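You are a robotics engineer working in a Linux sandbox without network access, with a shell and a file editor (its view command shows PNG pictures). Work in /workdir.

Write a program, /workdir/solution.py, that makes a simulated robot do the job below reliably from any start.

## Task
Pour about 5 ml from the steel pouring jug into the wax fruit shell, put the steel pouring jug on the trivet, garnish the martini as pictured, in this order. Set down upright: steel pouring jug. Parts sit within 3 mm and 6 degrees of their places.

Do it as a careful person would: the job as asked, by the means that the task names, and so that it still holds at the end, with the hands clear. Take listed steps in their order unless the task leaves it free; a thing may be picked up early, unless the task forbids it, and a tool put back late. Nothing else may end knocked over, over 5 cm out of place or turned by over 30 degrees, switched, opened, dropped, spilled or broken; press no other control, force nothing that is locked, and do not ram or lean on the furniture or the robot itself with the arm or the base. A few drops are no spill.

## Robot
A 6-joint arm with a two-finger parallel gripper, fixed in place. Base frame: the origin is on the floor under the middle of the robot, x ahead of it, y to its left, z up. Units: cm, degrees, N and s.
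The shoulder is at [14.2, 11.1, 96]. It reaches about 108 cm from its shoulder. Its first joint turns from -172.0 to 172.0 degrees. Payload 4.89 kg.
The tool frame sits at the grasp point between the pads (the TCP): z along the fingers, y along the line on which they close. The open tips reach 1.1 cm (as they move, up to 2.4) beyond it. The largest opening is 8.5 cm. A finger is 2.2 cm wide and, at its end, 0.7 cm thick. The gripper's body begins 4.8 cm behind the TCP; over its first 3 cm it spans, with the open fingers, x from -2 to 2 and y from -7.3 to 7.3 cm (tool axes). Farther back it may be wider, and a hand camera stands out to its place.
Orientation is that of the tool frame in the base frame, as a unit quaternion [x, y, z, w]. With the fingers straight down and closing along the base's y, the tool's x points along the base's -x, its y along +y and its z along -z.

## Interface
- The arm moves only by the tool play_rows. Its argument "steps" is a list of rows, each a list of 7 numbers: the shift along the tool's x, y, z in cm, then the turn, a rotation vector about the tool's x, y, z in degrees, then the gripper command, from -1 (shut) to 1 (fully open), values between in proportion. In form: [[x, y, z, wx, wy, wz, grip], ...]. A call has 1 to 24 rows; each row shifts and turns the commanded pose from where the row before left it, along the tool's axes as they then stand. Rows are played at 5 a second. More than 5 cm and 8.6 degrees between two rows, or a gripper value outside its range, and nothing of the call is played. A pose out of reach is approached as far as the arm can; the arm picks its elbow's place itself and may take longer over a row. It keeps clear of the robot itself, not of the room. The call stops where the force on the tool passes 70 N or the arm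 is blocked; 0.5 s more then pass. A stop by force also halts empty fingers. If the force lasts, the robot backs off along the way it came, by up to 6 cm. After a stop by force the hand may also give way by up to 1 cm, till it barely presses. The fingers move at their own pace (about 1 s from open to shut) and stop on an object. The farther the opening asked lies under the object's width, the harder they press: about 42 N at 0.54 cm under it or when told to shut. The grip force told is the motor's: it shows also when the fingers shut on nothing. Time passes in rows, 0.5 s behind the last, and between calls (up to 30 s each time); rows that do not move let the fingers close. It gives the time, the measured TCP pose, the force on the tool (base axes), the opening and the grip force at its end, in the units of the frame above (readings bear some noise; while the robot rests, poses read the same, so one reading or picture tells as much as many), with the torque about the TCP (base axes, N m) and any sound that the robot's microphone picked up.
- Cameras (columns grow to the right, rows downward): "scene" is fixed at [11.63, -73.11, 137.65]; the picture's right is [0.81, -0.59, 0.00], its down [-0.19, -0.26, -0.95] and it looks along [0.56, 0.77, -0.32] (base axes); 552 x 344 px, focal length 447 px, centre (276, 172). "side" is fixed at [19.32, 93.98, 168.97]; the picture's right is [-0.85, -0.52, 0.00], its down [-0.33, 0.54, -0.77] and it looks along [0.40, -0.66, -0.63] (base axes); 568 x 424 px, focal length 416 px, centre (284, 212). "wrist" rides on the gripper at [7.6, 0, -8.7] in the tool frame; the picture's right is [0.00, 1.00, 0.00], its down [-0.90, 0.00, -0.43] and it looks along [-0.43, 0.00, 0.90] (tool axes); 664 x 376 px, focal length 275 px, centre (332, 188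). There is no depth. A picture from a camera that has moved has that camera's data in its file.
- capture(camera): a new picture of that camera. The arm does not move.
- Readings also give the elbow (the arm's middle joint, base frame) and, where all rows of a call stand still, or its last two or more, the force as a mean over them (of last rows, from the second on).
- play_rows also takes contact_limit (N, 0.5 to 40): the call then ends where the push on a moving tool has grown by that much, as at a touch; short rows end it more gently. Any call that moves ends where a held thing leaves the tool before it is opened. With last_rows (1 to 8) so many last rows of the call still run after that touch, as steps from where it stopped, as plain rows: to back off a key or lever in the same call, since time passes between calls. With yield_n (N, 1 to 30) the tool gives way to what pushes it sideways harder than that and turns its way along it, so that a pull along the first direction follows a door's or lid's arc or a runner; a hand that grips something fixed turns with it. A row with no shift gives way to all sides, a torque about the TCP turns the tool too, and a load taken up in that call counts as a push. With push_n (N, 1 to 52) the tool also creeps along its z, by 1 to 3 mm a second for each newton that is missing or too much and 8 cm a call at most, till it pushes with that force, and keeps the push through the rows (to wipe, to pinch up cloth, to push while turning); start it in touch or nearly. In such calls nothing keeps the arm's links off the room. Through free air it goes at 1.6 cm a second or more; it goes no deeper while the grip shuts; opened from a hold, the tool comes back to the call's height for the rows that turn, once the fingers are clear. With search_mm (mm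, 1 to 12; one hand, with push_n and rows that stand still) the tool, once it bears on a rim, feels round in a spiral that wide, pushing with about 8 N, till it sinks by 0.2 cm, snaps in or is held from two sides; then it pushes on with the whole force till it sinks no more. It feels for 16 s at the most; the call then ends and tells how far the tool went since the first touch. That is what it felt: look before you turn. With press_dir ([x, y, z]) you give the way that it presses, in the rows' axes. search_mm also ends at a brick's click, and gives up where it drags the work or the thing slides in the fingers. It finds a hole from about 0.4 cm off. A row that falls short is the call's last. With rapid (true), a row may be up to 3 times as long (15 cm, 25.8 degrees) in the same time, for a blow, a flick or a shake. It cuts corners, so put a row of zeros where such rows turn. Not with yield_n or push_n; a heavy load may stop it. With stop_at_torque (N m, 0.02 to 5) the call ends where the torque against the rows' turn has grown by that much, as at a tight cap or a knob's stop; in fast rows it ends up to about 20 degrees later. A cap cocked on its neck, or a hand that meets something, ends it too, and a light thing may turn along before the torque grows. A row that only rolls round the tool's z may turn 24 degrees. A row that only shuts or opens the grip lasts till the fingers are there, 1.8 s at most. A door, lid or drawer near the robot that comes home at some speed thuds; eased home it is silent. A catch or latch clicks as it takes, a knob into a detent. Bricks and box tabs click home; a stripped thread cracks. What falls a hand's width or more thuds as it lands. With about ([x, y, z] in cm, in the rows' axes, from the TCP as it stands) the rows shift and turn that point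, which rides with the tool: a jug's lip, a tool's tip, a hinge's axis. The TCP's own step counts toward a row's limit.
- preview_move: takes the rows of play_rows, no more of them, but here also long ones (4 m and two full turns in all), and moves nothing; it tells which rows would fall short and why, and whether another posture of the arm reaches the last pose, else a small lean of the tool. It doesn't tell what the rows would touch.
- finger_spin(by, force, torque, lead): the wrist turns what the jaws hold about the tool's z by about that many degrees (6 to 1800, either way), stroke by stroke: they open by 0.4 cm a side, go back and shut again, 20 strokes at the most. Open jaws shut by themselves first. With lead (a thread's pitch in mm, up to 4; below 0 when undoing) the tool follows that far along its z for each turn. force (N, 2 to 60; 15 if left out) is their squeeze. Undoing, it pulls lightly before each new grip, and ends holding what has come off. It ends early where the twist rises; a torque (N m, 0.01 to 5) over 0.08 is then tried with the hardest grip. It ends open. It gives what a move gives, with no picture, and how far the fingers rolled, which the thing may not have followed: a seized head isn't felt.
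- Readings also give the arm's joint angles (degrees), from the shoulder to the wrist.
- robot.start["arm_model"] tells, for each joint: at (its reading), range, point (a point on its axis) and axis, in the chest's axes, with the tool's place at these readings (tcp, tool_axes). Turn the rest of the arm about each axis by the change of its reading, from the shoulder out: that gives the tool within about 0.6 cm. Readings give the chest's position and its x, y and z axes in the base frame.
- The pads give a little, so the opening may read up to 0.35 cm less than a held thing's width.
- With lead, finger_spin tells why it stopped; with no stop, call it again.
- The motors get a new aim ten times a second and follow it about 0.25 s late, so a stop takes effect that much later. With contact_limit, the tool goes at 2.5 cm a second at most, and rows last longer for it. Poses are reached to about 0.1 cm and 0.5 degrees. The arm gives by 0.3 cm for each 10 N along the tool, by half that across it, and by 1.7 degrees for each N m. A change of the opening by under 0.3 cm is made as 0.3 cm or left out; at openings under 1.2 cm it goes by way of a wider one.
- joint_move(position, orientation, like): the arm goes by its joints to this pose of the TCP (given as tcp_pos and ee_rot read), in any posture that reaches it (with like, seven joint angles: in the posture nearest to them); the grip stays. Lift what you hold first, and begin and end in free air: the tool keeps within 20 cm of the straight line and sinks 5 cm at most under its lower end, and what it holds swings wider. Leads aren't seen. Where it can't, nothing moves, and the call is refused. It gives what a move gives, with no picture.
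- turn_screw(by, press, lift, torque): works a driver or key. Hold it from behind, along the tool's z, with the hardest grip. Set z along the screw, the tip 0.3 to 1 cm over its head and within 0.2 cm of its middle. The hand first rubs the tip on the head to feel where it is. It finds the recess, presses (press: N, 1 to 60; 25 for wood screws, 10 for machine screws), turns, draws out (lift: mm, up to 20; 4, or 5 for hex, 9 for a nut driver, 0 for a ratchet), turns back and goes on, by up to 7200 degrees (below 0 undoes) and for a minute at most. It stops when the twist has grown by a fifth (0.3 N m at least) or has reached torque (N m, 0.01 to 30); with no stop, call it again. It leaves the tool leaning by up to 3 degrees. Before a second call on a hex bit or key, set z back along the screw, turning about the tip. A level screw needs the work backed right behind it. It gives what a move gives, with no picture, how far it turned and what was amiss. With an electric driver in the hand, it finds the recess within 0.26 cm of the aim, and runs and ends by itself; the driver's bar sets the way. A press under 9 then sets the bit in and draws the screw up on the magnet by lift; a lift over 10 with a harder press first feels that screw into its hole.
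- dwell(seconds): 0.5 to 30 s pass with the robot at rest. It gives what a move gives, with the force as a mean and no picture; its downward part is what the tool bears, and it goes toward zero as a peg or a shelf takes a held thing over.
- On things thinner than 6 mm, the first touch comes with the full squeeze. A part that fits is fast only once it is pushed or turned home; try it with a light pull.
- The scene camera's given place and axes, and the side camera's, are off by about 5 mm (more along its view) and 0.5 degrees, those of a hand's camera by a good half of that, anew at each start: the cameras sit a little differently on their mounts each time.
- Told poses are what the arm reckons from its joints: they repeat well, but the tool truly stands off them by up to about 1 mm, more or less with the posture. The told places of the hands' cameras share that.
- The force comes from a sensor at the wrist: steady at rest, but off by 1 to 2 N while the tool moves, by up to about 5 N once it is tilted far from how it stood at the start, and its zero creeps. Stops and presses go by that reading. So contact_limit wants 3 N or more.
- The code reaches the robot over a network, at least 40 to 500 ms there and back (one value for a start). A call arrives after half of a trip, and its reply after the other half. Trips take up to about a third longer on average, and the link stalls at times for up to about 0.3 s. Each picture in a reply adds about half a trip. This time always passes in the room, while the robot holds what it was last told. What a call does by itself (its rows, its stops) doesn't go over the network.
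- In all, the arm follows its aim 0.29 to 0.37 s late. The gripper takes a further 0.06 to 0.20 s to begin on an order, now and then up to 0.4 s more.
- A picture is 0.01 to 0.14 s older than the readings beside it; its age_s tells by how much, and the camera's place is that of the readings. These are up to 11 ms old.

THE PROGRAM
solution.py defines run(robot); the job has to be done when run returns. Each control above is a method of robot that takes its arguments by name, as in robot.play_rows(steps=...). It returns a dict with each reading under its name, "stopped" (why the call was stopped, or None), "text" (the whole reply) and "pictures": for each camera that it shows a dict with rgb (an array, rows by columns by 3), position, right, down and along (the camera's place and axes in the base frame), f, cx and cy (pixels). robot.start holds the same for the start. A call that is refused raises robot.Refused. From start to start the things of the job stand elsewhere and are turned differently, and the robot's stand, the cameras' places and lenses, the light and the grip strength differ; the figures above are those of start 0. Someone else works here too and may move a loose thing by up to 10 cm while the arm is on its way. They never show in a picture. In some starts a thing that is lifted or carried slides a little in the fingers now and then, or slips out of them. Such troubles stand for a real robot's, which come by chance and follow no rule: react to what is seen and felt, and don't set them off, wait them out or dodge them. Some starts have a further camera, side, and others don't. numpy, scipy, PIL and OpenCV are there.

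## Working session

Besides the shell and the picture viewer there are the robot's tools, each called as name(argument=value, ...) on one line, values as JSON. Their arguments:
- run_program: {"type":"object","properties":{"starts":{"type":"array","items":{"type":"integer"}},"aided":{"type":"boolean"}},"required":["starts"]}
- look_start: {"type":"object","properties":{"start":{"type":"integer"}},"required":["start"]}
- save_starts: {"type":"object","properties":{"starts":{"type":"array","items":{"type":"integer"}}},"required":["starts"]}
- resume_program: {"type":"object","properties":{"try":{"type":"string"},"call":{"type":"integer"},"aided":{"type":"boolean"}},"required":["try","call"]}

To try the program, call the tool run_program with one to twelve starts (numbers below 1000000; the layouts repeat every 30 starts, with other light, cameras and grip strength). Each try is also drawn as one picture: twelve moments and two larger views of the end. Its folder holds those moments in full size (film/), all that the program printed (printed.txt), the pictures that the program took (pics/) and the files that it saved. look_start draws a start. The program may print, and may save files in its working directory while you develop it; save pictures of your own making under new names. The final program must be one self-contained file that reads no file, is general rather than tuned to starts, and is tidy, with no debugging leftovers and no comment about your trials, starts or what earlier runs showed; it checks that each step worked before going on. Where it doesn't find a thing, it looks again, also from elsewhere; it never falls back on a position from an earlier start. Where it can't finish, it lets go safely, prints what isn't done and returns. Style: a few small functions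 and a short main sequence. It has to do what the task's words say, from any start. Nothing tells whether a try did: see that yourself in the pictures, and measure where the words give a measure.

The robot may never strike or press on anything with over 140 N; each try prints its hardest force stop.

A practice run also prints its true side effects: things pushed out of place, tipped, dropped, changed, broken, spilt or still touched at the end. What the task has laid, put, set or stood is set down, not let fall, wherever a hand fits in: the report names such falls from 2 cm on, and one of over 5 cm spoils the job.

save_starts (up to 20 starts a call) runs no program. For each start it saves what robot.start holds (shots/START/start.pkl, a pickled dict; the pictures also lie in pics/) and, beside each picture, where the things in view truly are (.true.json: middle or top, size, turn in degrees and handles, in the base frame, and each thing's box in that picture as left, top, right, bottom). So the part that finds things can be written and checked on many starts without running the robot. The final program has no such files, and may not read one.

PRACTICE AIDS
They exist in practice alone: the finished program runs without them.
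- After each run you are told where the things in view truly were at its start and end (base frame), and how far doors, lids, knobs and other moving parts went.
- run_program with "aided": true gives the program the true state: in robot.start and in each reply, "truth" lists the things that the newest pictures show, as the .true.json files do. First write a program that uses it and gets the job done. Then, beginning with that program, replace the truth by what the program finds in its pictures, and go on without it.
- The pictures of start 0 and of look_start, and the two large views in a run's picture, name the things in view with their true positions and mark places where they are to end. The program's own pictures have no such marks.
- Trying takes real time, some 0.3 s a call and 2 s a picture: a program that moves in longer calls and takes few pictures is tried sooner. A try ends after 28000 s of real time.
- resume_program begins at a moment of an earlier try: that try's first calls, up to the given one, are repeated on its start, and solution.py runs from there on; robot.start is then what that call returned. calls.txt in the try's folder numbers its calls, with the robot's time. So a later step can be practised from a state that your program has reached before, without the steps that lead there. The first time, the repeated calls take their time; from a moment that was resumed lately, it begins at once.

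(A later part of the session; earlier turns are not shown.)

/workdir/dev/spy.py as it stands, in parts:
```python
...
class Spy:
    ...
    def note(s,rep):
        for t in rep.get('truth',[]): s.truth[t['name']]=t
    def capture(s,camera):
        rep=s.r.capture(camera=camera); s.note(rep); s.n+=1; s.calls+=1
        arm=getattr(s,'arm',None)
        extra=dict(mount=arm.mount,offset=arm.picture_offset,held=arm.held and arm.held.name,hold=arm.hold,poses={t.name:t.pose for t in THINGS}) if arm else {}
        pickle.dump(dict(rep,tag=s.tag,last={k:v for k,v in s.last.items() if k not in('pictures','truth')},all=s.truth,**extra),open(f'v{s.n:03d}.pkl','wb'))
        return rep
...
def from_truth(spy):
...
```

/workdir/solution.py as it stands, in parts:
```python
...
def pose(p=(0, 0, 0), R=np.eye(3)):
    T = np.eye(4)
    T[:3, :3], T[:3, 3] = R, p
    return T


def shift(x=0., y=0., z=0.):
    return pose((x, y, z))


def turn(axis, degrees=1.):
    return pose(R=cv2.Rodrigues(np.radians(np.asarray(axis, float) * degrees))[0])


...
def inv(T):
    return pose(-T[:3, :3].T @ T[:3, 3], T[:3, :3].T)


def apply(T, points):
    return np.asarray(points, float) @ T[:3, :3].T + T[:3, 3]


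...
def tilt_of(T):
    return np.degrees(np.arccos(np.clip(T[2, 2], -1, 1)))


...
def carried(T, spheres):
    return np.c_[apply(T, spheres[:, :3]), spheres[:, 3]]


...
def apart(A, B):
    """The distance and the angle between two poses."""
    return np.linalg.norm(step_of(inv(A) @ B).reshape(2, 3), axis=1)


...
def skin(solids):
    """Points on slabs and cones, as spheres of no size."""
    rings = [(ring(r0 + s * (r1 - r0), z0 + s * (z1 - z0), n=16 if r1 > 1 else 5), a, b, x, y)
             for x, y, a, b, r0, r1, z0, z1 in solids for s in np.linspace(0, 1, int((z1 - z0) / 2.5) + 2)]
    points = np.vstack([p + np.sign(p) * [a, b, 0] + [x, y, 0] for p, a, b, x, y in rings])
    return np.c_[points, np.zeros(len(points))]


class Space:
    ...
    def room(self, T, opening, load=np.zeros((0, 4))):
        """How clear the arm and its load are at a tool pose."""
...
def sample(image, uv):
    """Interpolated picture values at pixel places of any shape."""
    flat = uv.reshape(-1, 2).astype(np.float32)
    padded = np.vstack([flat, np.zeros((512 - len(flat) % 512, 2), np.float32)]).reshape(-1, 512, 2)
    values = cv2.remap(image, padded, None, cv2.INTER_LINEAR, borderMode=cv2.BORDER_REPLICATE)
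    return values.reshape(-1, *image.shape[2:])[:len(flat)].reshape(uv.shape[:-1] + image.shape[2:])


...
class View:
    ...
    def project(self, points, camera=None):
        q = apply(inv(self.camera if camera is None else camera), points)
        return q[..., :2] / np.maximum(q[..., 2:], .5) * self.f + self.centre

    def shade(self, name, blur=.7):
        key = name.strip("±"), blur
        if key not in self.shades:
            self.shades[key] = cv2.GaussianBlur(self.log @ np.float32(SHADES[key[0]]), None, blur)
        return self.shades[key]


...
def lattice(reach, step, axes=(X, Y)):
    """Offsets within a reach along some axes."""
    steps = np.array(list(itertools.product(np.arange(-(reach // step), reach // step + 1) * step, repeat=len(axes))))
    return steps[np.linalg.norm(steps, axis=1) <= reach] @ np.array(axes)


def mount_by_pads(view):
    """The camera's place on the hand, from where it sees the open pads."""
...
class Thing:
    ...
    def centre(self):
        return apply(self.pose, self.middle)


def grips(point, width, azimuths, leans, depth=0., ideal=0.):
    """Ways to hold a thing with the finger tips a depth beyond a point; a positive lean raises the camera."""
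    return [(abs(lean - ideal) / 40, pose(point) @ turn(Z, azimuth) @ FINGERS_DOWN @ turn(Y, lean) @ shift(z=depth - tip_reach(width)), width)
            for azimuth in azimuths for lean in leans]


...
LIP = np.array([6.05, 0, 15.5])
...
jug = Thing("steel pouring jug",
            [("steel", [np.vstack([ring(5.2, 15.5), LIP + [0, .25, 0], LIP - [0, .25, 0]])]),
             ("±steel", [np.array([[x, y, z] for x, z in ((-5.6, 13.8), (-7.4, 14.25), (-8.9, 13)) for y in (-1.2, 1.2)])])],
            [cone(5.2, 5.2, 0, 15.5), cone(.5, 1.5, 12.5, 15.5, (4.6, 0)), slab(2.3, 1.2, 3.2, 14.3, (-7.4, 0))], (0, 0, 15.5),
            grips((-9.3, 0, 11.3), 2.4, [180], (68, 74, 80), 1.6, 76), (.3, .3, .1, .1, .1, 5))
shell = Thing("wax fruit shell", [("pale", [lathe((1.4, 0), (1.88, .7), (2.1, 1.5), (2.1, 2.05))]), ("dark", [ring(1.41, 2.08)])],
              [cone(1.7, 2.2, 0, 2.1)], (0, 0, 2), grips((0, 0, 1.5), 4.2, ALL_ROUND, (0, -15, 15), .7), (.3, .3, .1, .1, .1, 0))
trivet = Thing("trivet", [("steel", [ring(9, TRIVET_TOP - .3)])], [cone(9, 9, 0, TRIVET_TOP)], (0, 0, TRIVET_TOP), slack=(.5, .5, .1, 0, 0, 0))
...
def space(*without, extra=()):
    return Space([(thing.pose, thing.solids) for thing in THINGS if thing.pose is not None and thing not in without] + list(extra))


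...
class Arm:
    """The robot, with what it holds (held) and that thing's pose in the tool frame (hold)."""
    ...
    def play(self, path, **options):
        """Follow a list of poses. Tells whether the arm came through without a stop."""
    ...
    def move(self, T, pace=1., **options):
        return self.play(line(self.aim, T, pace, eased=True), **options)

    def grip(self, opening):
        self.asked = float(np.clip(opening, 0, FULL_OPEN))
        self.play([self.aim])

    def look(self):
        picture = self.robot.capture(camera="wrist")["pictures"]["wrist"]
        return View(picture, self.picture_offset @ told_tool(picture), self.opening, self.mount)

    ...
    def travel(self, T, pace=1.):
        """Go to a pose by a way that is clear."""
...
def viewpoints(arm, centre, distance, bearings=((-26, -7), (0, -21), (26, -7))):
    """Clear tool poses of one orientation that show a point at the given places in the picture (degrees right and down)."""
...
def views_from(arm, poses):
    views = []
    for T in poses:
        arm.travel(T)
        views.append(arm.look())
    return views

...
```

```bash
cd /workdir && cat > dev/e4.py <<'E'
VAR={62.8:(145,45),62.1:(120,45),66.4:(90,45),51.6:(145,30)}
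def run(robot):
    spy=Spy(robot); arm=Arm(spy); spy.arm=arm
    if len(spy.truth)<11: spy.capture('scene')
    from_truth(spy); arm.mount=mount_by_pads(arm.look())
    az,L=VAR[spy.truth[jug.name]['centre'][0]]
    def F(): r=arm.reading; return f"t={r['time_s']} o={r['opening']} g={r['gripper_force']}"
    obs=space(); free=space(jug)
    def at(yaw,th):
        z=max(93.1,90.9+15.5*np.cos(np.radians(th))-.85*np.sin(np.radians(th)))
        return pose([*shell.pose[:2,3],z])@turn(Z,yaw)@shift(-.3)@turn(Y,th)@pose(-LIP)
    opts=[]
    for s in (1,-1):
        G=grips(apply(turn(Z,s*az),[5.1,0,15.5]),.3,[s*(az+90)],[L],2.6)[0][1]; load=carried(inv(G),skin(jug.solids))
        r=min(free.room(jug.pose@G@shift(z=-b),2.4) for b in (0,5))
        for y in range(0,360,15):
            r2=min(free.room(at(y,th)@G,.4,load) for th in (20,45,65,75,88))
            if min(r,r2)>.3: opts.append((apart(jug.pose,at(y,0))[1],y,G,s))
    print([(o[1],o[3]) for o in opts])
    _,yaw,G,s=min(opts,key=lambda o:o[0])
    spy.tag='grasp'; arm.grip(2.4); arm.travel(jug.pose@G@shift(z=-6)); arm.look(); arm.move(jug.pose@G,.5)
    arm.grip(0); print(F()); arm.held,arm.hold=jug,inv(arm.tool)@jug.pose
    def err(): t=spy.truth[jug.name]; P=arm.tool@arm.hold; return f"tilt {t['tilt']} vs {tilt_of(P):.1f} d={np.array(t['centre'])-apply(P,[-2.15,0,7.75])}"
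    arm.move(shift(z=4)@arm.aim,.3); spy.tag='lifted'; arm.look(); print(err(),F())
    H=inv(arm.hold)
    arm.travel(at(yaw,20)@H,.7); arm.play([at(yaw,th)@H for th in np.arange(22,70,2.)]); spy.tag='pour'
    def yellow(v):
        uv=v.project(apply(shell.pose,lattice(1.3,.1)+[0,0,2])); return float(np.mean(sample(v.shade('yellow'),uv)>.5))
    arm.look(); print(err())
    for th in np.r_[71:76:1,76:88:.5]:
        arm.play([at(yaw,th)@H]*3); y=yellow(arm.look()); print(th,'%.2f'%y,err(),F())
        if y>.1: break
    for k in range(4):
        arm.note(spy.dwell(seconds=.5)); y=yellow(arm.look()); print('%.2f'%y,F())
        if y>.6: break
    arm.play([at(yaw,t)@H for t in np.arange(th-3,60,-3)]); arm.look(); print(err()); print(spy.truth[shell.name])
    arm.play([at(yaw,t)@H for t in np.arange(60,-1,-4)]); arm.look(); print(err())
    load=arm.load()
    opts=[trivet.pose@shift(z=1.8)@turn(Z,y)@H for y in range(0,360,15)]
    T=min((T for T in opts if min(free.room(T,2.4),free.room(shift(z=3)@T,2.4,load),free.room(T@shift(z=-6),2.4))>1),key=lambda T:apart(T,arm.aim)[1])
    arm.travel(shift(z=3)@T,.7); arm.move(shift(z=-.5)@T,.2,contact_limit=5); print(arm.reading['stopped'],arm.tool[2,3]-T[2,3],F())
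    arm.grip(2.4); arm.held=None; jug.pose=arm.tool@arm.hold; arm.move(arm.aim@shift(z=-6))
    spy.tag='full'; views_from(arm,viewpoints(arm,shell.centre(),15)); print(spy.truth[shell.name],F(),time.time()-spy.t0)
E
cat src/[1-8]*.py dev/spy.py dev/e4.py > solution.py
```

```text
(no output)
```

run_program(starts=[28,14,0,5], aided=true)

```text
start 28: the program ran to its end; ended at 94 s after 93 calls; force stops 0; side effects: none; picture: runs/011_start28/film.png
truly, at the start (base frame, cm): steel pouring jug middle [62.8, -11.7, 97.8], turned 12.0 degrees; wax fruit shell middle [61.7, 2.6, 91.1], turned -73.0 degrees; trivet top [81.5, -34.5, 91.8], turned -90.0 degrees; serving board middle [58.0, 22.5, 90.9], turned -89.0 degrees; martini candle middle [63.6, 52.2, 99.9], turned 132.0 degrees; shot glass candle middle [63.2, 40.5, 95.6], turned -138.0 degrees; wax cream swirl middle [48.5, 38.3, 92.4], turned -167.0 degrees; name sign middle [51.6, 42.4, 92.4], turned -86.0 degrees; wax jasmine blossom middle [47.1, 61.8, 91.0], turned -144.0 degrees; wax lime slice middle [52.0, 58.0, 92.4], turned -86.0 degrees; striped wax straw middle [68.7, 41.6, 94.2], turned -86.0 degrees
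truly, at the end (base frame, cm): steel pouring jug middle [80.4, -32.4, 99.6], turned 23.0 degrees; wax fruit shell middle [63.5, 2.6, 91.1], turned -82.0 degrees; trivet top [81.5, -34.5, 91.8], turned -90.0 degrees; serving board middle [58.0, 22.5, 90.9], turned -89.0 degrees; martini candle middle [63.6, 52.2, 99.9], turned 132.0 degrees; shot glass candle middle [63.2, 40.5, 95.6], turned -138.0 degrees; wax cream swirl middle [48.5, 38.3, 92.4], turned -167.0 degrees; name sign middle [51.6, 42.4, 92.4], turned -86.0 degrees; wax jasmine blossom middle [47.1, 61.8, 91.0], turned -144.0 degrees; wax lime slice middle [52.0, 58.0, 92.4], turned -86.0 degrees; striped wax straw middle [68.7, 41.6, 94.2], turned -86.0 degrees; waxy teaspoon middle [82.1, -2.5, 90.7], turned -1.0 degrees; martini leaflet middle [88.5, 30.0, 103.3], turned -90.0 degrees
truly, parts that move: hot plate dial turns from 0 (shut) to 240 (open) degrees: 0 at the start, 0 to 0 on the way, 0 at the end
17 -0.99] t=23.7 o=0.63 g=26.2
74.0 0.00 tilt 70 vs 74.3 d=[-0.17  1.11 -0.96] t=25.1 o=0.63 g=26.6
75.0 0.00 tilt 71 vs 75.3 d=[-0.14  1.17 -1.  ] t=26.6 o=0.63 g=26.5
76.0 0.00 tilt 72 vs 76.5 d=[-0.22  1.12 -0.99] t=28.1 o=0.63 g=26.2
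76.5 0.00 tilt 73 vs 77.0 d=[-0.26  1.1  -1.  ] t=29.6 o=0.63 g=26.2
77.0 0.00 tilt 73 vs 77.3 d=[-0.21  1.13 -0.97] t=31.1 o=0.63 g=26.4
77.5 0.00 tilt 74 vs 77.6 d=[-0.26  1.14 -0.94] t=32.5 o=0.63 g=26.0
78.0 0.00 tilt 74 vs 78.3 d=[-0.22  1.12 -1.02] t=34.0 o=0.63 g=26.3
78.5 0.00 tilt 75 vs 78.7 d=[-0.23  1.13 -0.92] t=35.5 o=0.63 g=26.7
79.0 0.00 tilt 75 vs 79.0 d=[-0.27  1.19 -1.01] t=37.1 o=0.63 g=25.8
79.5 0.00 tilt 76 vs 79.4 d=[-0.31  1.17 -1.02] t=38.6 o=0.63 g=26.3
80.0 0.00 tilt 76 vs 79.8 d=[-0.27  1.11 -0.97] t=40.1 o=0.63 g=26.1
80.5 0.00 tilt 76 vs 80.1 d=[-0.29  1.15 -1.07] t=41.6 o=0.63 g=26.0
81.0 0.00 tilt 76 vs 80.5 d=[-0.24  1.1  -1.12] t=43.0 o=0.63 g=26.6
81.5 0.00 tilt 75 vs 81.0 d=[-0.08  1.08 -1.27] t=44.5 o=0.63 g=26.8
82.0 0.00 tilt 75 vs 81.8 d=[-0.07  1.09 -1.39] t=46.0 o=0.63 g=26.8
82.5 0.00 tilt 75 vs 82.0 d=[-0.07  1.05 -1.31] t=47.5 o=0.63 g=25.9
83.0 0.00 tilt 75 vs 82.8 d=[ 0.04  1.06 -1.45] t=48.9 o=0.63 g=26.5
83.5 0.00 tilt 75 vs 83.0 d=[ 0.06  1.04 -1.52] t=50.4 o=0.63 g=26.7
84.0 0.00 tilt 75 vs 83.9 d=[ 0.09  1.   -1.59] t=51.9 o=0.63 g=26.9
84.5 0.00 tilt 75 vs 84.2 d=[ 0.12  0.98 -1.64] t=53.4 o=0.63 g=27.7
85.0 0.00 tilt 75 vs 85.0 d=[ 0.15  1.05 -1.79] t=54.9 o=0.66 g=26.6
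85.5 0.00 tilt 75 vs 85.4 d=[ 0.28  1.01 -1.88] t=56.4 o=0.66 g=27.0
86.0 0.00 tilt 75 vs 86.1 d=[ 0.2   0.98 -1.91] t=57.9 o=0.66 g=26.8
86.5 0.00 tilt 75 vs 86.1 d=[ 0.26  1.01 -1.93] t=59.4 o=0.66 g=26.9
87.0 0.00 tilt 74 vs 87.0 d=[ 0.38  0.96 -2.1 ] t=60.8 o=0.66 g=26.8
87.5 0.00 tilt 75 vs 87.4 d=[ 0.33  1.   -2.14] t=62.3 o=0.66 g=27.1
0.00 t=63.6 o=0.66 g=27.0
0.00 t=64.9 o=0.66 g=27.5
0.00 t=66.2 o=0.66 g=26.5
0.00 t=67.5 o=0.66 g=26.7
tilt 55 vs 60.4 d=[ 0.15  1.46 -1.16]
{'name': 'wax fruit shell', 'centre': [61.7, 2.6, 91.1], 'size': [4.3, 4.3, 2.1], 'yaw': -73.0, 'tilt': 0, 'foot_top_z': [90.0, 92.1]}
tilt 9 vs 0.2 d=[ 0.74  1.66 -0.2 ]
stopped in row 6: the force on the tool changed by as much as was asked; the commanded pose now lies on the row's line, as far along as the tool got 0.6000000000000085 t=84.7 o=0.59 g=26.0
{'name': 'wax fruit shell', 'centre': [63.5, 2.6, 91.1], 'size': [4.3, 4.3, 2.1], 'yaw': -82.0, 'tilt': 0, 'foot_top_z': [90.0, 92.1]} t=93.4 o=2.42 g=0.0 332.4672815799713

start 14: the program ran to its end; ended at 92 s after 91 calls; force stops 0; side effects: none; picture: runs/011_start14/film.png
truly, at the start (base frame, cm): steel pouring jug middle [62.1, -17.2, 97.8], turned 61.0 degrees; wax fruit shell middle [61.9, -2.6, 91.1], turned -104.0 degrees; trivet top [81.5, -34.5, 91.8], turned -90.0 degrees; serving board middle [60.2, 19.1, 90.9], turned -66.0 degrees; martini candle middle [71.7, 60.1, 99.9], turned -1.0 degrees; shot glass candle middle [64.6, 41.1, 95.6], turned -14.0 degrees; wax cream swirl middle [59.5, 47.8, 92.4], turned -90.0 degrees; name sign middle [52.8, 42.4, 92.4], turned -90.0 degrees; wax jasmine blossom middle [62.3, 62.9, 91.0], turned 18.0 degrees; wax lime slice middle [54.2, 57.9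, 92.4], turned -90.0 degrees; striped wax straw middle [69.8, 40.6, 94.2], turned -90.0 degrees
truly, at the end (base frame, cm): steel pouring jug middle [80.4, -33.8, 99.6], turned 51.0 degrees; wax fruit shell middle [63.6, -0.8, 91.1], turned -120.0 degrees; trivet top [81.5, -34.5, 91.8], turned -90.0 degrees; serving board middle [60.2, 19.1, 90.9], turned -66.0 degrees; martini candle middle [71.7, 60.1, 99.9], turned -1.0 degrees; shot glass candle middle [64.6, 41.1, 95.6], turned -14.0 degrees; wax cream swirl middle [59.5, 47.8, 92.4], turned -90.0 degrees; name sign middle [52.8, 42.4, 92.4], turned -90.0 degrees; wax jasmine blossom middle [62.3, 62.9, 91.0], turned 18.0 degrees; wax lime slice middle [54.2, 57.9, 92.4], turned -90.0 degrees; striped wax straw middle [69.8, 40.6, 94.2], turned -90.0 degrees; waxy teaspoon middle [82.1, -2.5, 90.7], turned -1.0 degrees; trivet middle [81.5, -34.5, 90.9], turned -90.0 degrees; martini leaflet middle [86.3, 30.1, 103.3], turned -93.0 degrees
truly, parts that move: hot plate dial turns from 0 (shut) to 240 (open) degrees: 0 at the start, 0 to 0 on the way, 0 at the end
.15] t=23.7 o=0.65 g=30.4
74.0 0.00 tilt 70 vs 74.5 d=[-0.5   0.47 -1.15] t=25.3 o=0.65 g=30.8
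75.0 0.00 tilt 72 vs 75.3 d=[-0.42  0.38 -0.94] t=26.8 o=0.65 g=31.1
76.0 0.00 tilt 73 vs 76.1 d=[-0.48  0.41 -0.98] t=28.4 o=0.65 g=30.7
76.5 0.00 tilt 73 vs 76.7 d=[-0.56  0.35 -1.  ] t=30.0 o=0.65 g=30.7
77.0 0.00 tilt 74 vs 77.1 d=[-0.54  0.38 -0.99] t=31.5 o=0.65 g=30.5
77.5 0.00 tilt 74 vs 77.7 d=[-0.5   0.31 -1.03] t=33.1 o=0.65 g=30.8
78.0 0.00 tilt 75 vs 78.1 d=[-0.54  0.36 -0.96] t=34.6 o=0.65 g=30.5
78.5 0.00 tilt 76 vs 78.7 d=[-0.49  0.32 -0.93] t=36.2 o=0.65 g=30.6
79.0 0.00 tilt 76 vs 79.0 d=[-0.54  0.28 -0.91] t=37.8 o=0.65 g=31.2
79.5 0.00 tilt 76 vs 79.2 d=[-0.53  0.33 -0.88] t=39.3 o=0.65 g=30.8
80.0 0.00 tilt 76 vs 79.4 d=[-0.54  0.34 -0.89] t=40.9 o=0.65 g=30.7
80.5 0.00 tilt 76 vs 79.7 d=[-0.49  0.29 -0.96] t=42.4 o=0.65 g=30.1
81.0 0.00 tilt 76 vs 80.4 d=[-0.46  0.37 -1.11] t=44.0 o=0.65 g=30.9
81.5 0.00 tilt 76 vs 80.9 d=[-0.46  0.38 -1.23] t=45.5 o=0.65 g=30.9
82.0 0.00 tilt 76 vs 81.6 d=[-0.38  0.41 -1.33] t=47.1 o=0.65 g=30.7
82.5 0.00 tilt 76 vs 82.4 d=[-0.45  0.46 -1.43] t=48.6 o=0.65 g=30.6
83.0 0.00 tilt 75 vs 82.7 d=[-0.5   0.41 -1.55] t=50.1 o=0.65 g=30.5
83.5 0.00 tilt 76 vs 83.5 d=[-0.57  0.46 -1.57] t=51.7 o=0.65 g=30.5
84.0 0.00 tilt 75 vs 83.9 d=[-0.61  0.47 -1.7 ] t=53.3 o=0.65 g=30.5
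84.5 0.00 tilt 75 vs 84.1 d=[-0.55  0.51 -1.77] t=54.9 o=0.65 g=30.6
85.0 0.00 tilt 75 vs 85.0 d=[-0.64  0.56 -1.81] t=56.4 o=0.65 g=30.6
85.5 0.00 tilt 75 vs 85.3 d=[-0.73  0.56 -1.89] t=58.0 o=0.65 g=30.2
86.0 0.00 tilt 75 vs 86.1 d=[-0.74  0.52 -2.02] t=59.5 o=0.65 g=30.9
86.5 0.00 tilt 75 vs 86.9 d=[-0.83  0.58 -2.07] t=61.3 o=0.59 g=30.4
87.0 0.00 tilt 75 vs 86.9 d=[-0.84  0.58 -2.07] t=62.9 o=0.59 g=30.2
87.5 0.00 tilt 75 vs 87.5 d=[-0.9   0.6  -2.14] t=64.5 o=0.59 g=30.2
0.00 t=65.7 o=0.59 g=30.2
0.00 t=67.0 o=0.59 g=29.5
0.00 t=68.3 o=0.59 g=29.9
0.00 t=69.7 o=0.59 g=29.7
tilt 56 vs 60.9 d=[-0.45  0.8  -1.2 ]
{'name': 'wax fruit shell', 'centre': [61.9, -2.6, 91.1], 'size': [4.3, 4.3, 2.1], 'yaw': -104.0, 'tilt': 0, 'foot_top_z': [90.0, 92.1]}
tilt 7 vs 0.2 d=[-0.14  1.57 -0.26]
stopped in row 7: the force on the tool changed by as much as was asked; the commanded pose now lies on the row's line, as far along as the tool got 0.45999999999997954 t=83.5 o=0.65 g=30.6
{'name': 'wax fruit shell', 'centre': [63.6, -0.8, 91.1], 'size': [4.3, 4.3, 2.1], 'yaw': -120.0, 'tilt': 0, 'foot_top_z': [90.0, 92.1]} t=92.3 o=2.39 g=0.1 327.4504837989807

start 0: the program crashed; ended at 2 s after 2 calls; force stops 0; side effects: none; picture: runs/011_start0/film.png
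truly, at the start (base frame, cm): steel pouring jug middle [66.4, -9.8, 97.8], turned -167.0 degrees; wax fruit shell middle [63.3, 5.3, 91.1], turned -75.0 degrees; trivet top [86.5, -29.5, 91.8], turned -90.0 degrees; serving board middle [63.7, 20.5, 90.9], turned -157.0 degrees; martini candle middle [70.6, 62.6, 99.9], turned 78.0 degrees; shot glass candle middle [68.3, 43.2, 95.6], turned -48.0 degrees; wax cream swirl middle [60.7, 47.3, 92.4], turned -26.0 degrees; name sign middle [57.0, 47.1, 92.4], turned -93.0 degrees; wax jasmine blossom middle [51.4, 60.9, 91.0], turned -121.0 degrees; wax lime slice middle [59.2, 62.5, 92.4], turned -93.0 degrees; striped wax straw middle [73.9, 44.3, 94.2], turned -93.0 degrees
truly, at the end (base frame, cm): steel pouring jug middle [66.4, -9.8, 97.8], turned -167.0 degrees; wax fruit shell middle [63.3, 5.3, 91.1], turned -75.0 degrees; trivet top [86.5, -29.5, 91.8], turned -90.0 degrees; serving board middle [63.7, 20.5, 90.9], turned -157.0 degrees; martini candle middle [70.6, 62.6, 99.9], turned 78.0 degrees; shot glass candle middle [68.3, 43.2, 95.6], turned -48.0 degrees; wax cream swirl middle [60.7, 47.3, 92.4], turned -26.0 degrees; name sign middle [57.0, 47.1, 92.4], turned -93.0 degrees; wax jasmine blossom middle [51.4, 60.9, 91.0], turned -121.0 degrees; wax lime slice middle [59.2, 62.5, 92.4], turned -93.0 degrees; striped wax straw middle [73.9, 44.3, 94.2], turned -93.0 degrees
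[(30, 1), (45, 1), (60, 1), (75, 1), (90, 1), (105, 1), (120, 1), (135, 1), (150, 1), (165, 1), (15, -1), (30, -1), (45, -1), (60, -1), (75, -1), (90, -1), (105, -1), (120, -1), (135, -1), (150, -1), (165, -1)]
Traceback (most recent call last):
  File "solution.py", line 624, in run
    spy.tag='grasp'; arm.grip(2.4); arm.travel(jug.pose@G@shift(z=-6)); arm.look(); arm.move(jug.pose@G,.5)
                                    ~~~~~~~~~~^^^^^^^^^^^^^^^^^^^^^^^^
  File "solution.py", line 511, in travel
    raise Trouble("no clear way for the arm")
<run_path>.Trouble: no clear way for the arm

start 5: the program ran to its end; ended at 103 s after 95 calls; force stops 0; side effects: spilled 4 ml or g; something was spilt; picture: runs/011_start5/film.png
truly, at the start (base frame, cm): steel pouring jug middle [51.6, 1.4, 97.8], turned -45.0 degrees; wax fruit shell middle [49.6, 14.8, 91.1], turned -90.0 degrees; trivet top [71.5, -19.5, 91.8], turned -90.0 degrees; serving board middle [52.9, 35.0, 90.9], turned -103.0 degrees; martini candle middle [62.2, 75.2, 99.9], turned -81.0 degrees; shot glass candle middle [47.9, 52.5, 95.6], turned 171.0 degrees; wax cream swirl middle [48.5, 65.9, 92.4], turned 101.0 degrees; name sign middle [42.5, 57.5, 92.4], turned -90.0 degrees; wax jasmine blossom middle [38.7, 68.9, 92.0], turned 41.0 degrees; wax lime slice middle [44.0, 73.0, 92.4], turned -90.0 degrees; striped wax straw middle [59.5, 55.5, 94.2], turned -90.0 degrees
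truly, at the end (base frame, cm): steel pouring jug middle [70.7, -17.9, 99.6], turned -19.0 degrees; wax fruit shell middle [50.8, 14.2, 91.1], turned -92.0 degrees; trivet top [71.5, -19.5, 91.8], turned -90.0 degrees; serving board middle [52.9, 35.0, 90.9], turned -103.0 degrees; martini candle middle [62.2, 75.2, 99.9], turned -81.0 degrees; shot glass candle middle [47.9, 52.5, 95.6], turned 171.0 degrees; wax cream swirl middle [48.5, 65.9, 92.4], turned 101.0 degrees; name sign middle [42.5, 57.5, 92.4], turned -90.0 degrees; wax jasmine blossom middle [38.7, 68.9, 92.0], turned 41.0 degrees; wax lime slice middle [44.0, 73.0, 92.4], turned -90.0 degrees; waxy teaspoon middle [72.1, 12.5, 90.7], turned -1.0 degrees; martini leaflet middle [77.6, 40.7, 103.3], turned -94.0 degrees
truly, parts that move: hot plate dial turns from 0 (shut) to 240 (open) degrees: 0 at the start, 0 to 0 on the way, 0 at the end
0.26  0.17 -0.48] t=28.8 o=0.6 g=25.2
74.0 0.00 tilt 72 vs 73.9 d=[ 0.32  0.1  -0.5 ] t=30.4 o=0.6 g=25.2
75.0 0.00 tilt 72 vs 74.9 d=[ 0.33  0.04 -0.58] t=32.0 o=0.6 g=25.4
76.0 0.00 tilt 73 vs 76.1 d=[ 0.39  0.01 -0.72] t=33.7 o=0.6 g=25.2
76.5 0.00 tilt 73 vs 76.5 d=[ 0.45  0.06 -0.72] t=35.3 o=0.6 g=25.0
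77.0 0.00 tilt 73 vs 77.0 d=[ 0.41  0.03 -0.8 ] t=36.9 o=0.6 g=25.5
77.5 0.00 tilt 73 vs 77.4 d=[ 0.39  0.04 -0.85] t=38.5 o=0.6 g=25.5
78.0 0.00 tilt 74 vs 78.3 d=[ 0.38 -0.04 -0.8 ] t=40.1 o=0.6 g=25.5
78.5 0.00 tilt 74 vs 78.5 d=[ 0.38 -0.   -0.79] t=41.7 o=0.6 g=25.3
79.0 0.00 tilt 75 vs 79.0 d=[ 0.42  0.   -0.84] t=43.3 o=0.6 g=24.8
79.5 0.00 tilt 75 vs 79.7 d=[ 0.49 -0.02 -0.98] t=44.9 o=0.64 g=26.0
80.0 0.00 tilt 75 vs 79.8 d=[ 0.51 -0.03 -0.99] t=46.5 o=0.64 g=25.9
80.5 0.00 tilt 75 vs 80.6 d=[ 0.44 -0.03 -1.07] t=48.1 o=0.64 g=25.1
81.0 0.00 tilt 76 vs 80.9 d=[ 0.5  -0.04 -0.98] t=49.7 o=0.64 g=25.3
81.5 0.00 tilt 76 vs 81.6 d=[ 0.45  0.03 -1.01] t=51.4 o=0.64 g=25.6
82.0 0.00 tilt 76 vs 81.8 d=[ 0.43 -0.02 -1.03] t=53.0 o=0.64 g=25.8
82.5 0.00 tilt 77 vs 82.5 d=[ 0.41 -0.03 -1.09] t=54.6 o=0.64 g=25.4
83.0 0.00 tilt 78 vs 83.1 d=[ 0.48  0.06 -0.95] t=56.2 o=0.64 g=25.8
83.5 0.00 tilt 78 vs 83.6 d=[ 0.45 -0.03 -0.97] t=57.8 o=0.64 g=25.6
84.0 0.00 tilt 78 vs 83.8 d=[ 0.42 -0.02 -1.06] t=59.5 o=0.64 g=26.0
84.5 0.00 tilt 79 vs 84.7 d=[ 0.44 -0.01 -1.01] t=61.1 o=0.64 g=25.4
85.0 0.00 tilt 80 vs 84.9 d=[ 0.43 -0.07 -1.02] t=62.8 o=0.64 g=25.6
85.5 0.00 tilt 80 vs 85.4 d=[ 0.42  0.04 -1.04] t=64.4 o=0.64 g=25.3
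86.0 0.00 tilt 81 vs 86.1 d=[ 0.36 -0.03 -1.08] t=66.0 o=0.64 g=25.8
86.5 0.00 tilt 81 vs 86.4 d=[ 0.43  0.04 -1.07] t=67.6 o=0.64 g=25.7
87.0 0.00 tilt 82 vs 87.1 d=[ 0.4   0.04 -1.08] t=69.2 o=0.64 g=25.3
87.5 0.08 tilt 82 vs 87.5 d=[ 0.35  0.01 -1.09] t=70.8 o=0.64 g=25.6
0.02 t=72.2 o=0.64 g=25.6
0.01 t=73.6 o=0.64 g=25.5
0.00 t=74.9 o=0.64 g=25.1
0.04 t=76.3 o=0.64 g=26.2
tilt 57 vs 60.7 d=[ 0.63 -0.02 -0.67]
{'name': 'wax fruit shell', 'centre': [49.6, 14.8, 91.1], 'size': [4.3, 4.3, 2.1], 'yaw': -90.0, 'tilt': 0, 'foot_top_z': [90.0, 92.1]}
tilt 2 vs 0.6 d=[ 0.71  0.27 -0.14]
stopped in row 6: the force on the tool changed by as much as was asked; the commanded pose now lies on the row's line, as far along as the tool got 0.8199999999999932 t=94.2 o=0.52 g=24.4
{'name': 'wax fruit shell', 'centre': [50.8, 14.2, 91.1], 'size': [4.3, 4.3, 2.1], 'yaw': -92.0, 'tilt': 0, 'foot_top_z': [90.0, 92.1]} t=102.3 o=2.4 g=0.0 427.9267580509186
```

```bash
cd /workdir && ls -la . src dev runs && cat src/10_geom.py src/20_arm.py
```

```text
.:
total 72
drwxr-xr-x  9 agent agent  4096 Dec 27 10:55 .
drwxr-xr-x 22 root  root   4096 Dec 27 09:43 ..
drwx------  3 agent agent  4096 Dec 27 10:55 .config
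drwxr-xr-x  2 agent agent  4096 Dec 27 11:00 dev
drwxr-xr-x  2 agent agent  4096 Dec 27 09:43 pics
drwxr-xr-x 19 agent agent  4096 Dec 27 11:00 runs
drwxr-xr-x 32 agent agent  4096 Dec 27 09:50 shots
-rw-r--r--  1 agent agent 33205 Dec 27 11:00 solution.py
drwxr-xr-x  2 agent agent  4096 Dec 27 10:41 src
drwxr-xr-x  3 agent agent  4096 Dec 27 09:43 start0

dev:
total 4192
drwxr-xr-x 2 agent agent    4096 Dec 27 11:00 .
drwxr-xr-x 9 agent agent    4096 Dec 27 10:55 ..
-rw-r--r-- 1 agent agent    1900 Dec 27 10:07 ba.py
-rw-r--r-- 1 agent agent    1852 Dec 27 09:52 base0.py
-rw-r--r-- 1 agent agent     957 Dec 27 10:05 crops.py
-rw-r--r-- 1 agent agent    1384 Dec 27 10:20 e1.py
-rw-r--r-- 1 agent agent    3073 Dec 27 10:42 e2.py
-rw-r--r-- 1 agent agent    1396 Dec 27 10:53 e3.py
-rw-r--r-- 1 agent agent    2859 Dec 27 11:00 e4.py
-rw-r--r-- 1 agent agent    1639 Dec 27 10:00 k.py
-rw-r--r-- 1 agent agent 1302167 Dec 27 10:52 m.png
-rw-r--r-- 1 agent agent     994 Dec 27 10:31 m1.py
-rw-r--r-- 1 agent agent     494 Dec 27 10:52 m10.py
-rw-r--r-- 1 agent agent 2861790 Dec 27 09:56 m2.png
-rw-r--r-- 1 agent agent     791 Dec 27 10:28 m2.py
-rw-r--r-- 1 agent agent    1072 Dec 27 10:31 m3.py
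-rw-r--r-- 1 agent agent     669 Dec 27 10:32 m4.py
-rw-r--r-- 1 agent agent    1695 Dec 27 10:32 m5.py
-rw-r--r-- 1 agent agent    1572 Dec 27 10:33 m6.py
-rw-r--r-- 1 agent agent    2612 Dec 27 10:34 m7.py
-rw-r--r-- 1 agent agent     710 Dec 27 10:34 m8.py
-rw-r--r-- 1 agent agent     770 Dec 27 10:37 m9.py
-rw-r--r-- 1 agent agent     577 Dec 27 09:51 mont.py
-rw-r--r-- 1 agent agent    1025 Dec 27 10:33 mounts.pkl
-rw-r--r-- 1 agent agent     383 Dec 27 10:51 show.py
-rw-r--r-- 1 agent agent    1586 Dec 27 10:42 spy.py
-rw-r--r-- 1 agent agent     922 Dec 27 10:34 swirls.pkl
-rw-r--r-- 1 agent agent     374 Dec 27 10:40 t1.py
-rw-r--r-- 1 agent agent     885 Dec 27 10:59 t2.py
-rw-r--r-- 1 agent agent    5833 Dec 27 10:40 util.py
-rw-r--r-- 1 agent agent    4176 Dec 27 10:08 x0.py

runs:
total 76
drwxr-xr-x 19 agent agent 4096 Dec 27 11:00 .
drwxr-xr-x  9 agent agent 4096 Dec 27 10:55 ..
drwxr-xr-x  3 agent agent 4096 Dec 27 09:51 003_start2
drwxr-xr-x  4 agent agent 4096 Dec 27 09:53 004_start24
drwxr-xr-x  4 agent agent 4096 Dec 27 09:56 005_start24
drwxr-xr-x  4 agent agent 4096 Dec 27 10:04 006_start11
drwxr-xr-x  4 agent agent 4096 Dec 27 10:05 006_start26
drwxr-xr-x  4 agent agent 4096 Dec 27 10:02 006_start4
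drwxr-xr-x  4 agent agent 4096 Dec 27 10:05 006_start5
drwxr-xr-x  4 agent agent 4096 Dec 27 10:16 007_start19
drwxr-xr-x  4 agent agent 4096 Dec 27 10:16 007_start24
drwxr-xr-x  4 agent agent 4096 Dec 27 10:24 008_start28
drwxr-xr-x  4 agent agent 4096 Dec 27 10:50 009_start14
drwxr-xr-x  4 agent agent 4096 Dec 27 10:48 009_start28
drwxr-xr-x  4 agent agent 4096 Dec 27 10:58 010_start28
drwxr-xr-x  4 agent agent 4096 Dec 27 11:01 011_start0
drwxr-xr-x  4 agent agent 4096 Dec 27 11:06 011_start14
drwxr-xr-x  4 agent agent 4096 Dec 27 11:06 011_start28
drwxr-xr-x  4 agent agent 4096 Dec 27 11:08 011_start5

src:
total 48
drwxr-xr-x 2 agent agent 4096 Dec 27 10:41 .
drwxr-xr-x 9 agent agent 4096 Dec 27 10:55 ..
-rw-r--r-- 1 agent agent 2885 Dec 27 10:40 10_geom.py
-rw-r--r-- 1 agent agent 4759 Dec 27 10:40 20_arm.py
-rw-r--r-- 1 agent agent 9513 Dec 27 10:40 25_vision.py
-rw-r--r-- 1 agent agent 6291 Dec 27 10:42 30_things.py
-rw-r--r-- 1 agent agent 5312 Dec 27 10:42 40_hand.py
import copy
import functools
import itertools

import cv2
import numpy as np
from scipy import ndimage, optimize
from scipy.spatial.transform import Rotation

# ---------------------------------------------------------------- geometry (cm, degrees, 4 x 4 poses)

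X, Y, Z = np.eye(3)


def unit(v):
    v = np.asarray(v, float)
    return v / np.maximum(np.linalg.norm(v, axis=-1, keepdims=True), 1e-9)


def pose(p=(0, 0, 0), R=np.eye(3)):
    T = np.eye(4)
    T[:3, :3], T[:3, 3] = R, p
    return T


def shift(x=0., y=0., z=0.):
    return pose((x, y, z))


def turn(axis, degrees=1.):
    return pose(R=cv2.Rodrigues(np.radians(np.asarray(axis, float) * degrees))[0])


def nudge(step):
    """The pose of a shift followed by a rotation vector."""
    return pose(step[:3]) @ turn(step[3:6])


def step_of(T):
    return np.r_[T[:3, 3], Rotation.from_matrix(T[:3, :3]).as_rotvec(degrees=True)]


def inv(T):
    return pose(-T[:3, :3].T @ T[:3, 3], T[:3, :3].T)


def apply(T, points):
    return np.asarray(points, float) @ T[:3, :3].T + T[:3, 3]


def wrap(angle, period=360.):
    return (angle + period / 2) % period - period / 2


def bearing(v):
    return np.degrees(np.arctan2(v[1], v[0]))


def tilt_of(T):
    return np.degrees(np.arccos(np.clip(T[2, 2], -1, 1)))


def ring(radius, z=0., centre=(0, 0), n=48):
    a = np.linspace(0, 2 * np.pi, n, endpoint=False)
    return np.c_[centre[0] + radius * np.cos(a), centre[1] + radius * np.sin(a), np.full(n, z)]


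def lathe(*profile, n=32):
    """Rings of the given (radius, z)."""
    return np.vstack([ring(radius, z, n=n) for radius, z in profile])


def block(xs, ys, zs):
    return np.array(list(itertools.product(xs, ys, zs)), float)


def balls(a, b, radius, end_radius=None):
    """A row of spheres (x, y, z, r) from a to b."""
    n = int(np.linalg.norm(np.subtract(b, a)) / max(radius, .5)) + 2
    return np.linspace([*a, radius], [*b, end_radius or radius], n)


def carried(T, spheres):
    return np.c_[apply(T, spheres[:, :3]), spheres[:, 3]]


def line(A, B, pace=1., extra_turn=0., eased=False):
    """Poses from A to B, one for each row; the turn about the vertical may go the other way round."""
    q = Rotation.from_matrix((B @ inv(A))[:3, :3]).as_quat()
    spin = wrap(2 * np.degrees(np.arctan2(q[2], q[3])))
    spin -= np.sign(spin) * extra_turn
    rest = step_of(inv(turn(Z, spin) @ A) @ B)[3:]
    rows = max(np.linalg.norm((B - A)[:3, 3]) / 4.5, np.hypot(spin, np.linalg.norm(rest)) / 7.6) / pace
    shares = np.linspace(0, 1, int(rows * (1.6 if eased else 1)) + 2)[1:]
    return [pose(A[:3, 3] + s * (B - A)[:3, 3], (turn(Z, spin * s) @ A @ turn(rest, s))[:3, :3])
            for s in (np.sin(shares * np.pi / 2) ** 2 if eased else shares)]


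def apart(A, B):
    """The distance and the angle between two poses."""
    return np.linalg.norm(step_of(inv(A) @ B).reshape(2, 3), axis=1)


# ---------------------------------------------------------------- the arm's build

SHOULDER, UPPER_ARM, FOREARM, WRIST_SIDE, WRIST_STEP, HAND = np.array([6., 0, 96]), 42.5, 39.2, 13.4, 10., 24.2
JOINT_RANGE = np.array([[-160, -80, 16, -58, 16, -168], [160, 100, 152, 250, 164, 168]])
FULL_OPEN, TABLE = 8.5, 90.
FINGERS_DOWN = turn(Y, 180)


def joints(T):
    """The joint angles for a tool pose, elbow up; None if it is out of reach."""
    w = T[:3, 3] - HAND * T[:3, 2] - SHOULDER
    if np.hypot(w[0], w[1]) < 22:
        return None
    base = np.arctan2(w[1], w[0]) - np.arcsin(WRIST_SIDE / np.hypot(w[0], w[1]))
    c, s = np.cos(base), np.sin(base)
    x, z, w = np.array([T[:3, 0], T[:3, 2], w]) @ [[c, -s, 0], [s, c, 0], [0, 0, 1]]
    pitch = np.arctan2(-z[0], -z[2])
    u = np.array([np.cos(pitch), 0, -np.sin(pitch)])
    j = w - WRIST_STEP * u
    c = (j[0] ** 2 + j[2] ** 2 - UPPER_ARM ** 2 - FOREARM ** 2) / (2 * UPPER_ARM * FOREARM)
    if abs(c) > 1:
        return None
    elbow = np.arccos(c)
    lift = np.arctan2(j[0], j[2]) - np.arctan2(FOREARM * np.sin(elbow), UPPER_ARM + FOREARM * c)
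    roll = np.arctan2(np.linalg.det([x, u, z]), -x @ u)
    q = np.degrees([base, lift, elbow, lift + elbow - pitch, np.arccos(np.clip(z[1], -1, 1)), roll])
    return q if ((q > JOINT_RANGE[0]) & (q < JOINT_RANGE[1])).all() else None


def links(q):
    """The poses of the elbow and of the first wrist joint."""
    elbow = pose(SHOULDER) @ turn(Z, q[0]) @ turn(Y, q[1]) @ shift(z=UPPER_ARM) @ turn(Y, q[2])
    return elbow, elbow @ shift(z=FOREARM) @ turn(Y, -q[3])


def tip_reach(opening):
    """How far the finger tips lie beyond the TCP."""
    return np.sqrt(5.7 ** 2 - (opening / 2 - .6) ** 2) - 3.3


FOREARM_BALLS = balls((0, .7, 0), (0, .7, FOREARM), 6.5, 5.5)
WRIST_BALLS = np.vstack([balls((0, -1, 0), (0, WRIST_SIDE, 0), 5.5), balls((-3, WRIST_SIDE, 0), (WRIST_STEP, WRIST_SIDE, 0), 5.3)])
BODY_BALLS = np.vstack([balls((0, 0, -12), (0, 0, -27), 4.4), balls((0, -2, -6.8), (0, 2, -6.8), 2.4),
                        balls((-4.4, 0, -9.9), (-4.4, 0, -11), 2.2), balls((4, 0, -12), (7, 0, -10.5), 1.2),
                        balls((8.2, -.6, -10.1), (8.2, .6, -10.1), 2.3)])


@functools.cache
def hand_balls(opening):
    tip, y = tip_reach(opening), opening / 2
    finger = np.vstack([balls((x, y + .38, tip - .38), (x, y + .55, tip - 3.6), .4, .58) for x in (-.7, .7)] +
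                       [balls((x, y + 1.3, tip - 4.6), (x, y * .55 + 3.4, tip - 6.2), 1.3) for x in (-.8, .8)] +
                       [balls((0, y * .55 + 3.6, tip - 6.4), (0, y * .2 + 4.8, -8.6), 1.9)] +
                       [balls((x, y + .8, tip - 4.8), (x, 1.3, -7.5), 1.) for x in (-1, 1)])
    return np.vstack([BODY_BALLS, finger, finger * [1, -1, 1, 1]])


def slab(half_x, half_y, bottom, top, centre=(0, 0)):
    return [*centre, half_x, half_y, .01, .01, bottom, top]


def cone(bottom_radius, top_radius, bottom, top, centre=(0, 0)):
    return [*centre, 0, 0, bottom_radius, top_radius, bottom, top]


def skin(solids):
    """Points on slabs and cones, as spheres of no size."""
    rings = [(ring(r0 + s * (r1 - r0), z0 + s * (z1 - z0), n=16 if r1 > 1 else 5), a, b, x, y)
             for x, y, a, b, r0, r1, z0, z1 in solids for s in np.linspace(0, 1, int((z1 - z0) / 2.5) + 2)]
    points = np.vstack([p + np.sign(p) * [a, b, 0] + [x, y, 0] for p, a, b, x, y in rings])
    return np.c_[points, np.zeros(len(points))]


class Space:
    """The table and the solids on it, given as (pose, solids) pairs."""

    def __init__(self, placed):
        frames = np.array([inv(T @ shift(*solid[:2])) for T, solids in placed for solid in solids]).reshape(-1, 4, 4)
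        self.turns, self.shifts = frames[:, :3, :3], frames[:, :3, 3:]
        self.sizes = np.reshape([solid[2:] for _, solids in placed for solid in solids], (-1, 6)).T[:, :, None]

    def gap(self, spheres):
        x, y, z = (self.turns @ spheres[:, :3].T + self.shifts).transpose(1, 0, 2)
        a, b, r0, r1, z0, z1 = self.sizes
        level, flare = z.clip(z0, z1), (r1 - r0) / (z1 - z0)
        side = (np.hypot((abs(x) - a).clip(0), (abs(y) - b).clip(0)) - r0 - flare * (level - z0)) / np.hypot(1, flare)
        distance = np.hypot(side.clip(0), z - level).min(0, initial=99)
        return (np.minimum(distance, spheres[:, 2] - TABLE) - spheres[:, 3]).min()

    def room(self, T, opening, load=np.zeros((0, 4))):
        """How clear the arm and its load are at a tool pose."""
        q = joints(T)
        if q is None:
            return -9.
        elbow, wrist = links(q)
        hand = np.vstack([hand_balls(round(opening, 1)), load])
        return self.gap(np.vstack([carried(elbow, FOREARM_BALLS), carried(wrist, WRIST_BALLS), carried(T, hand)]))
```

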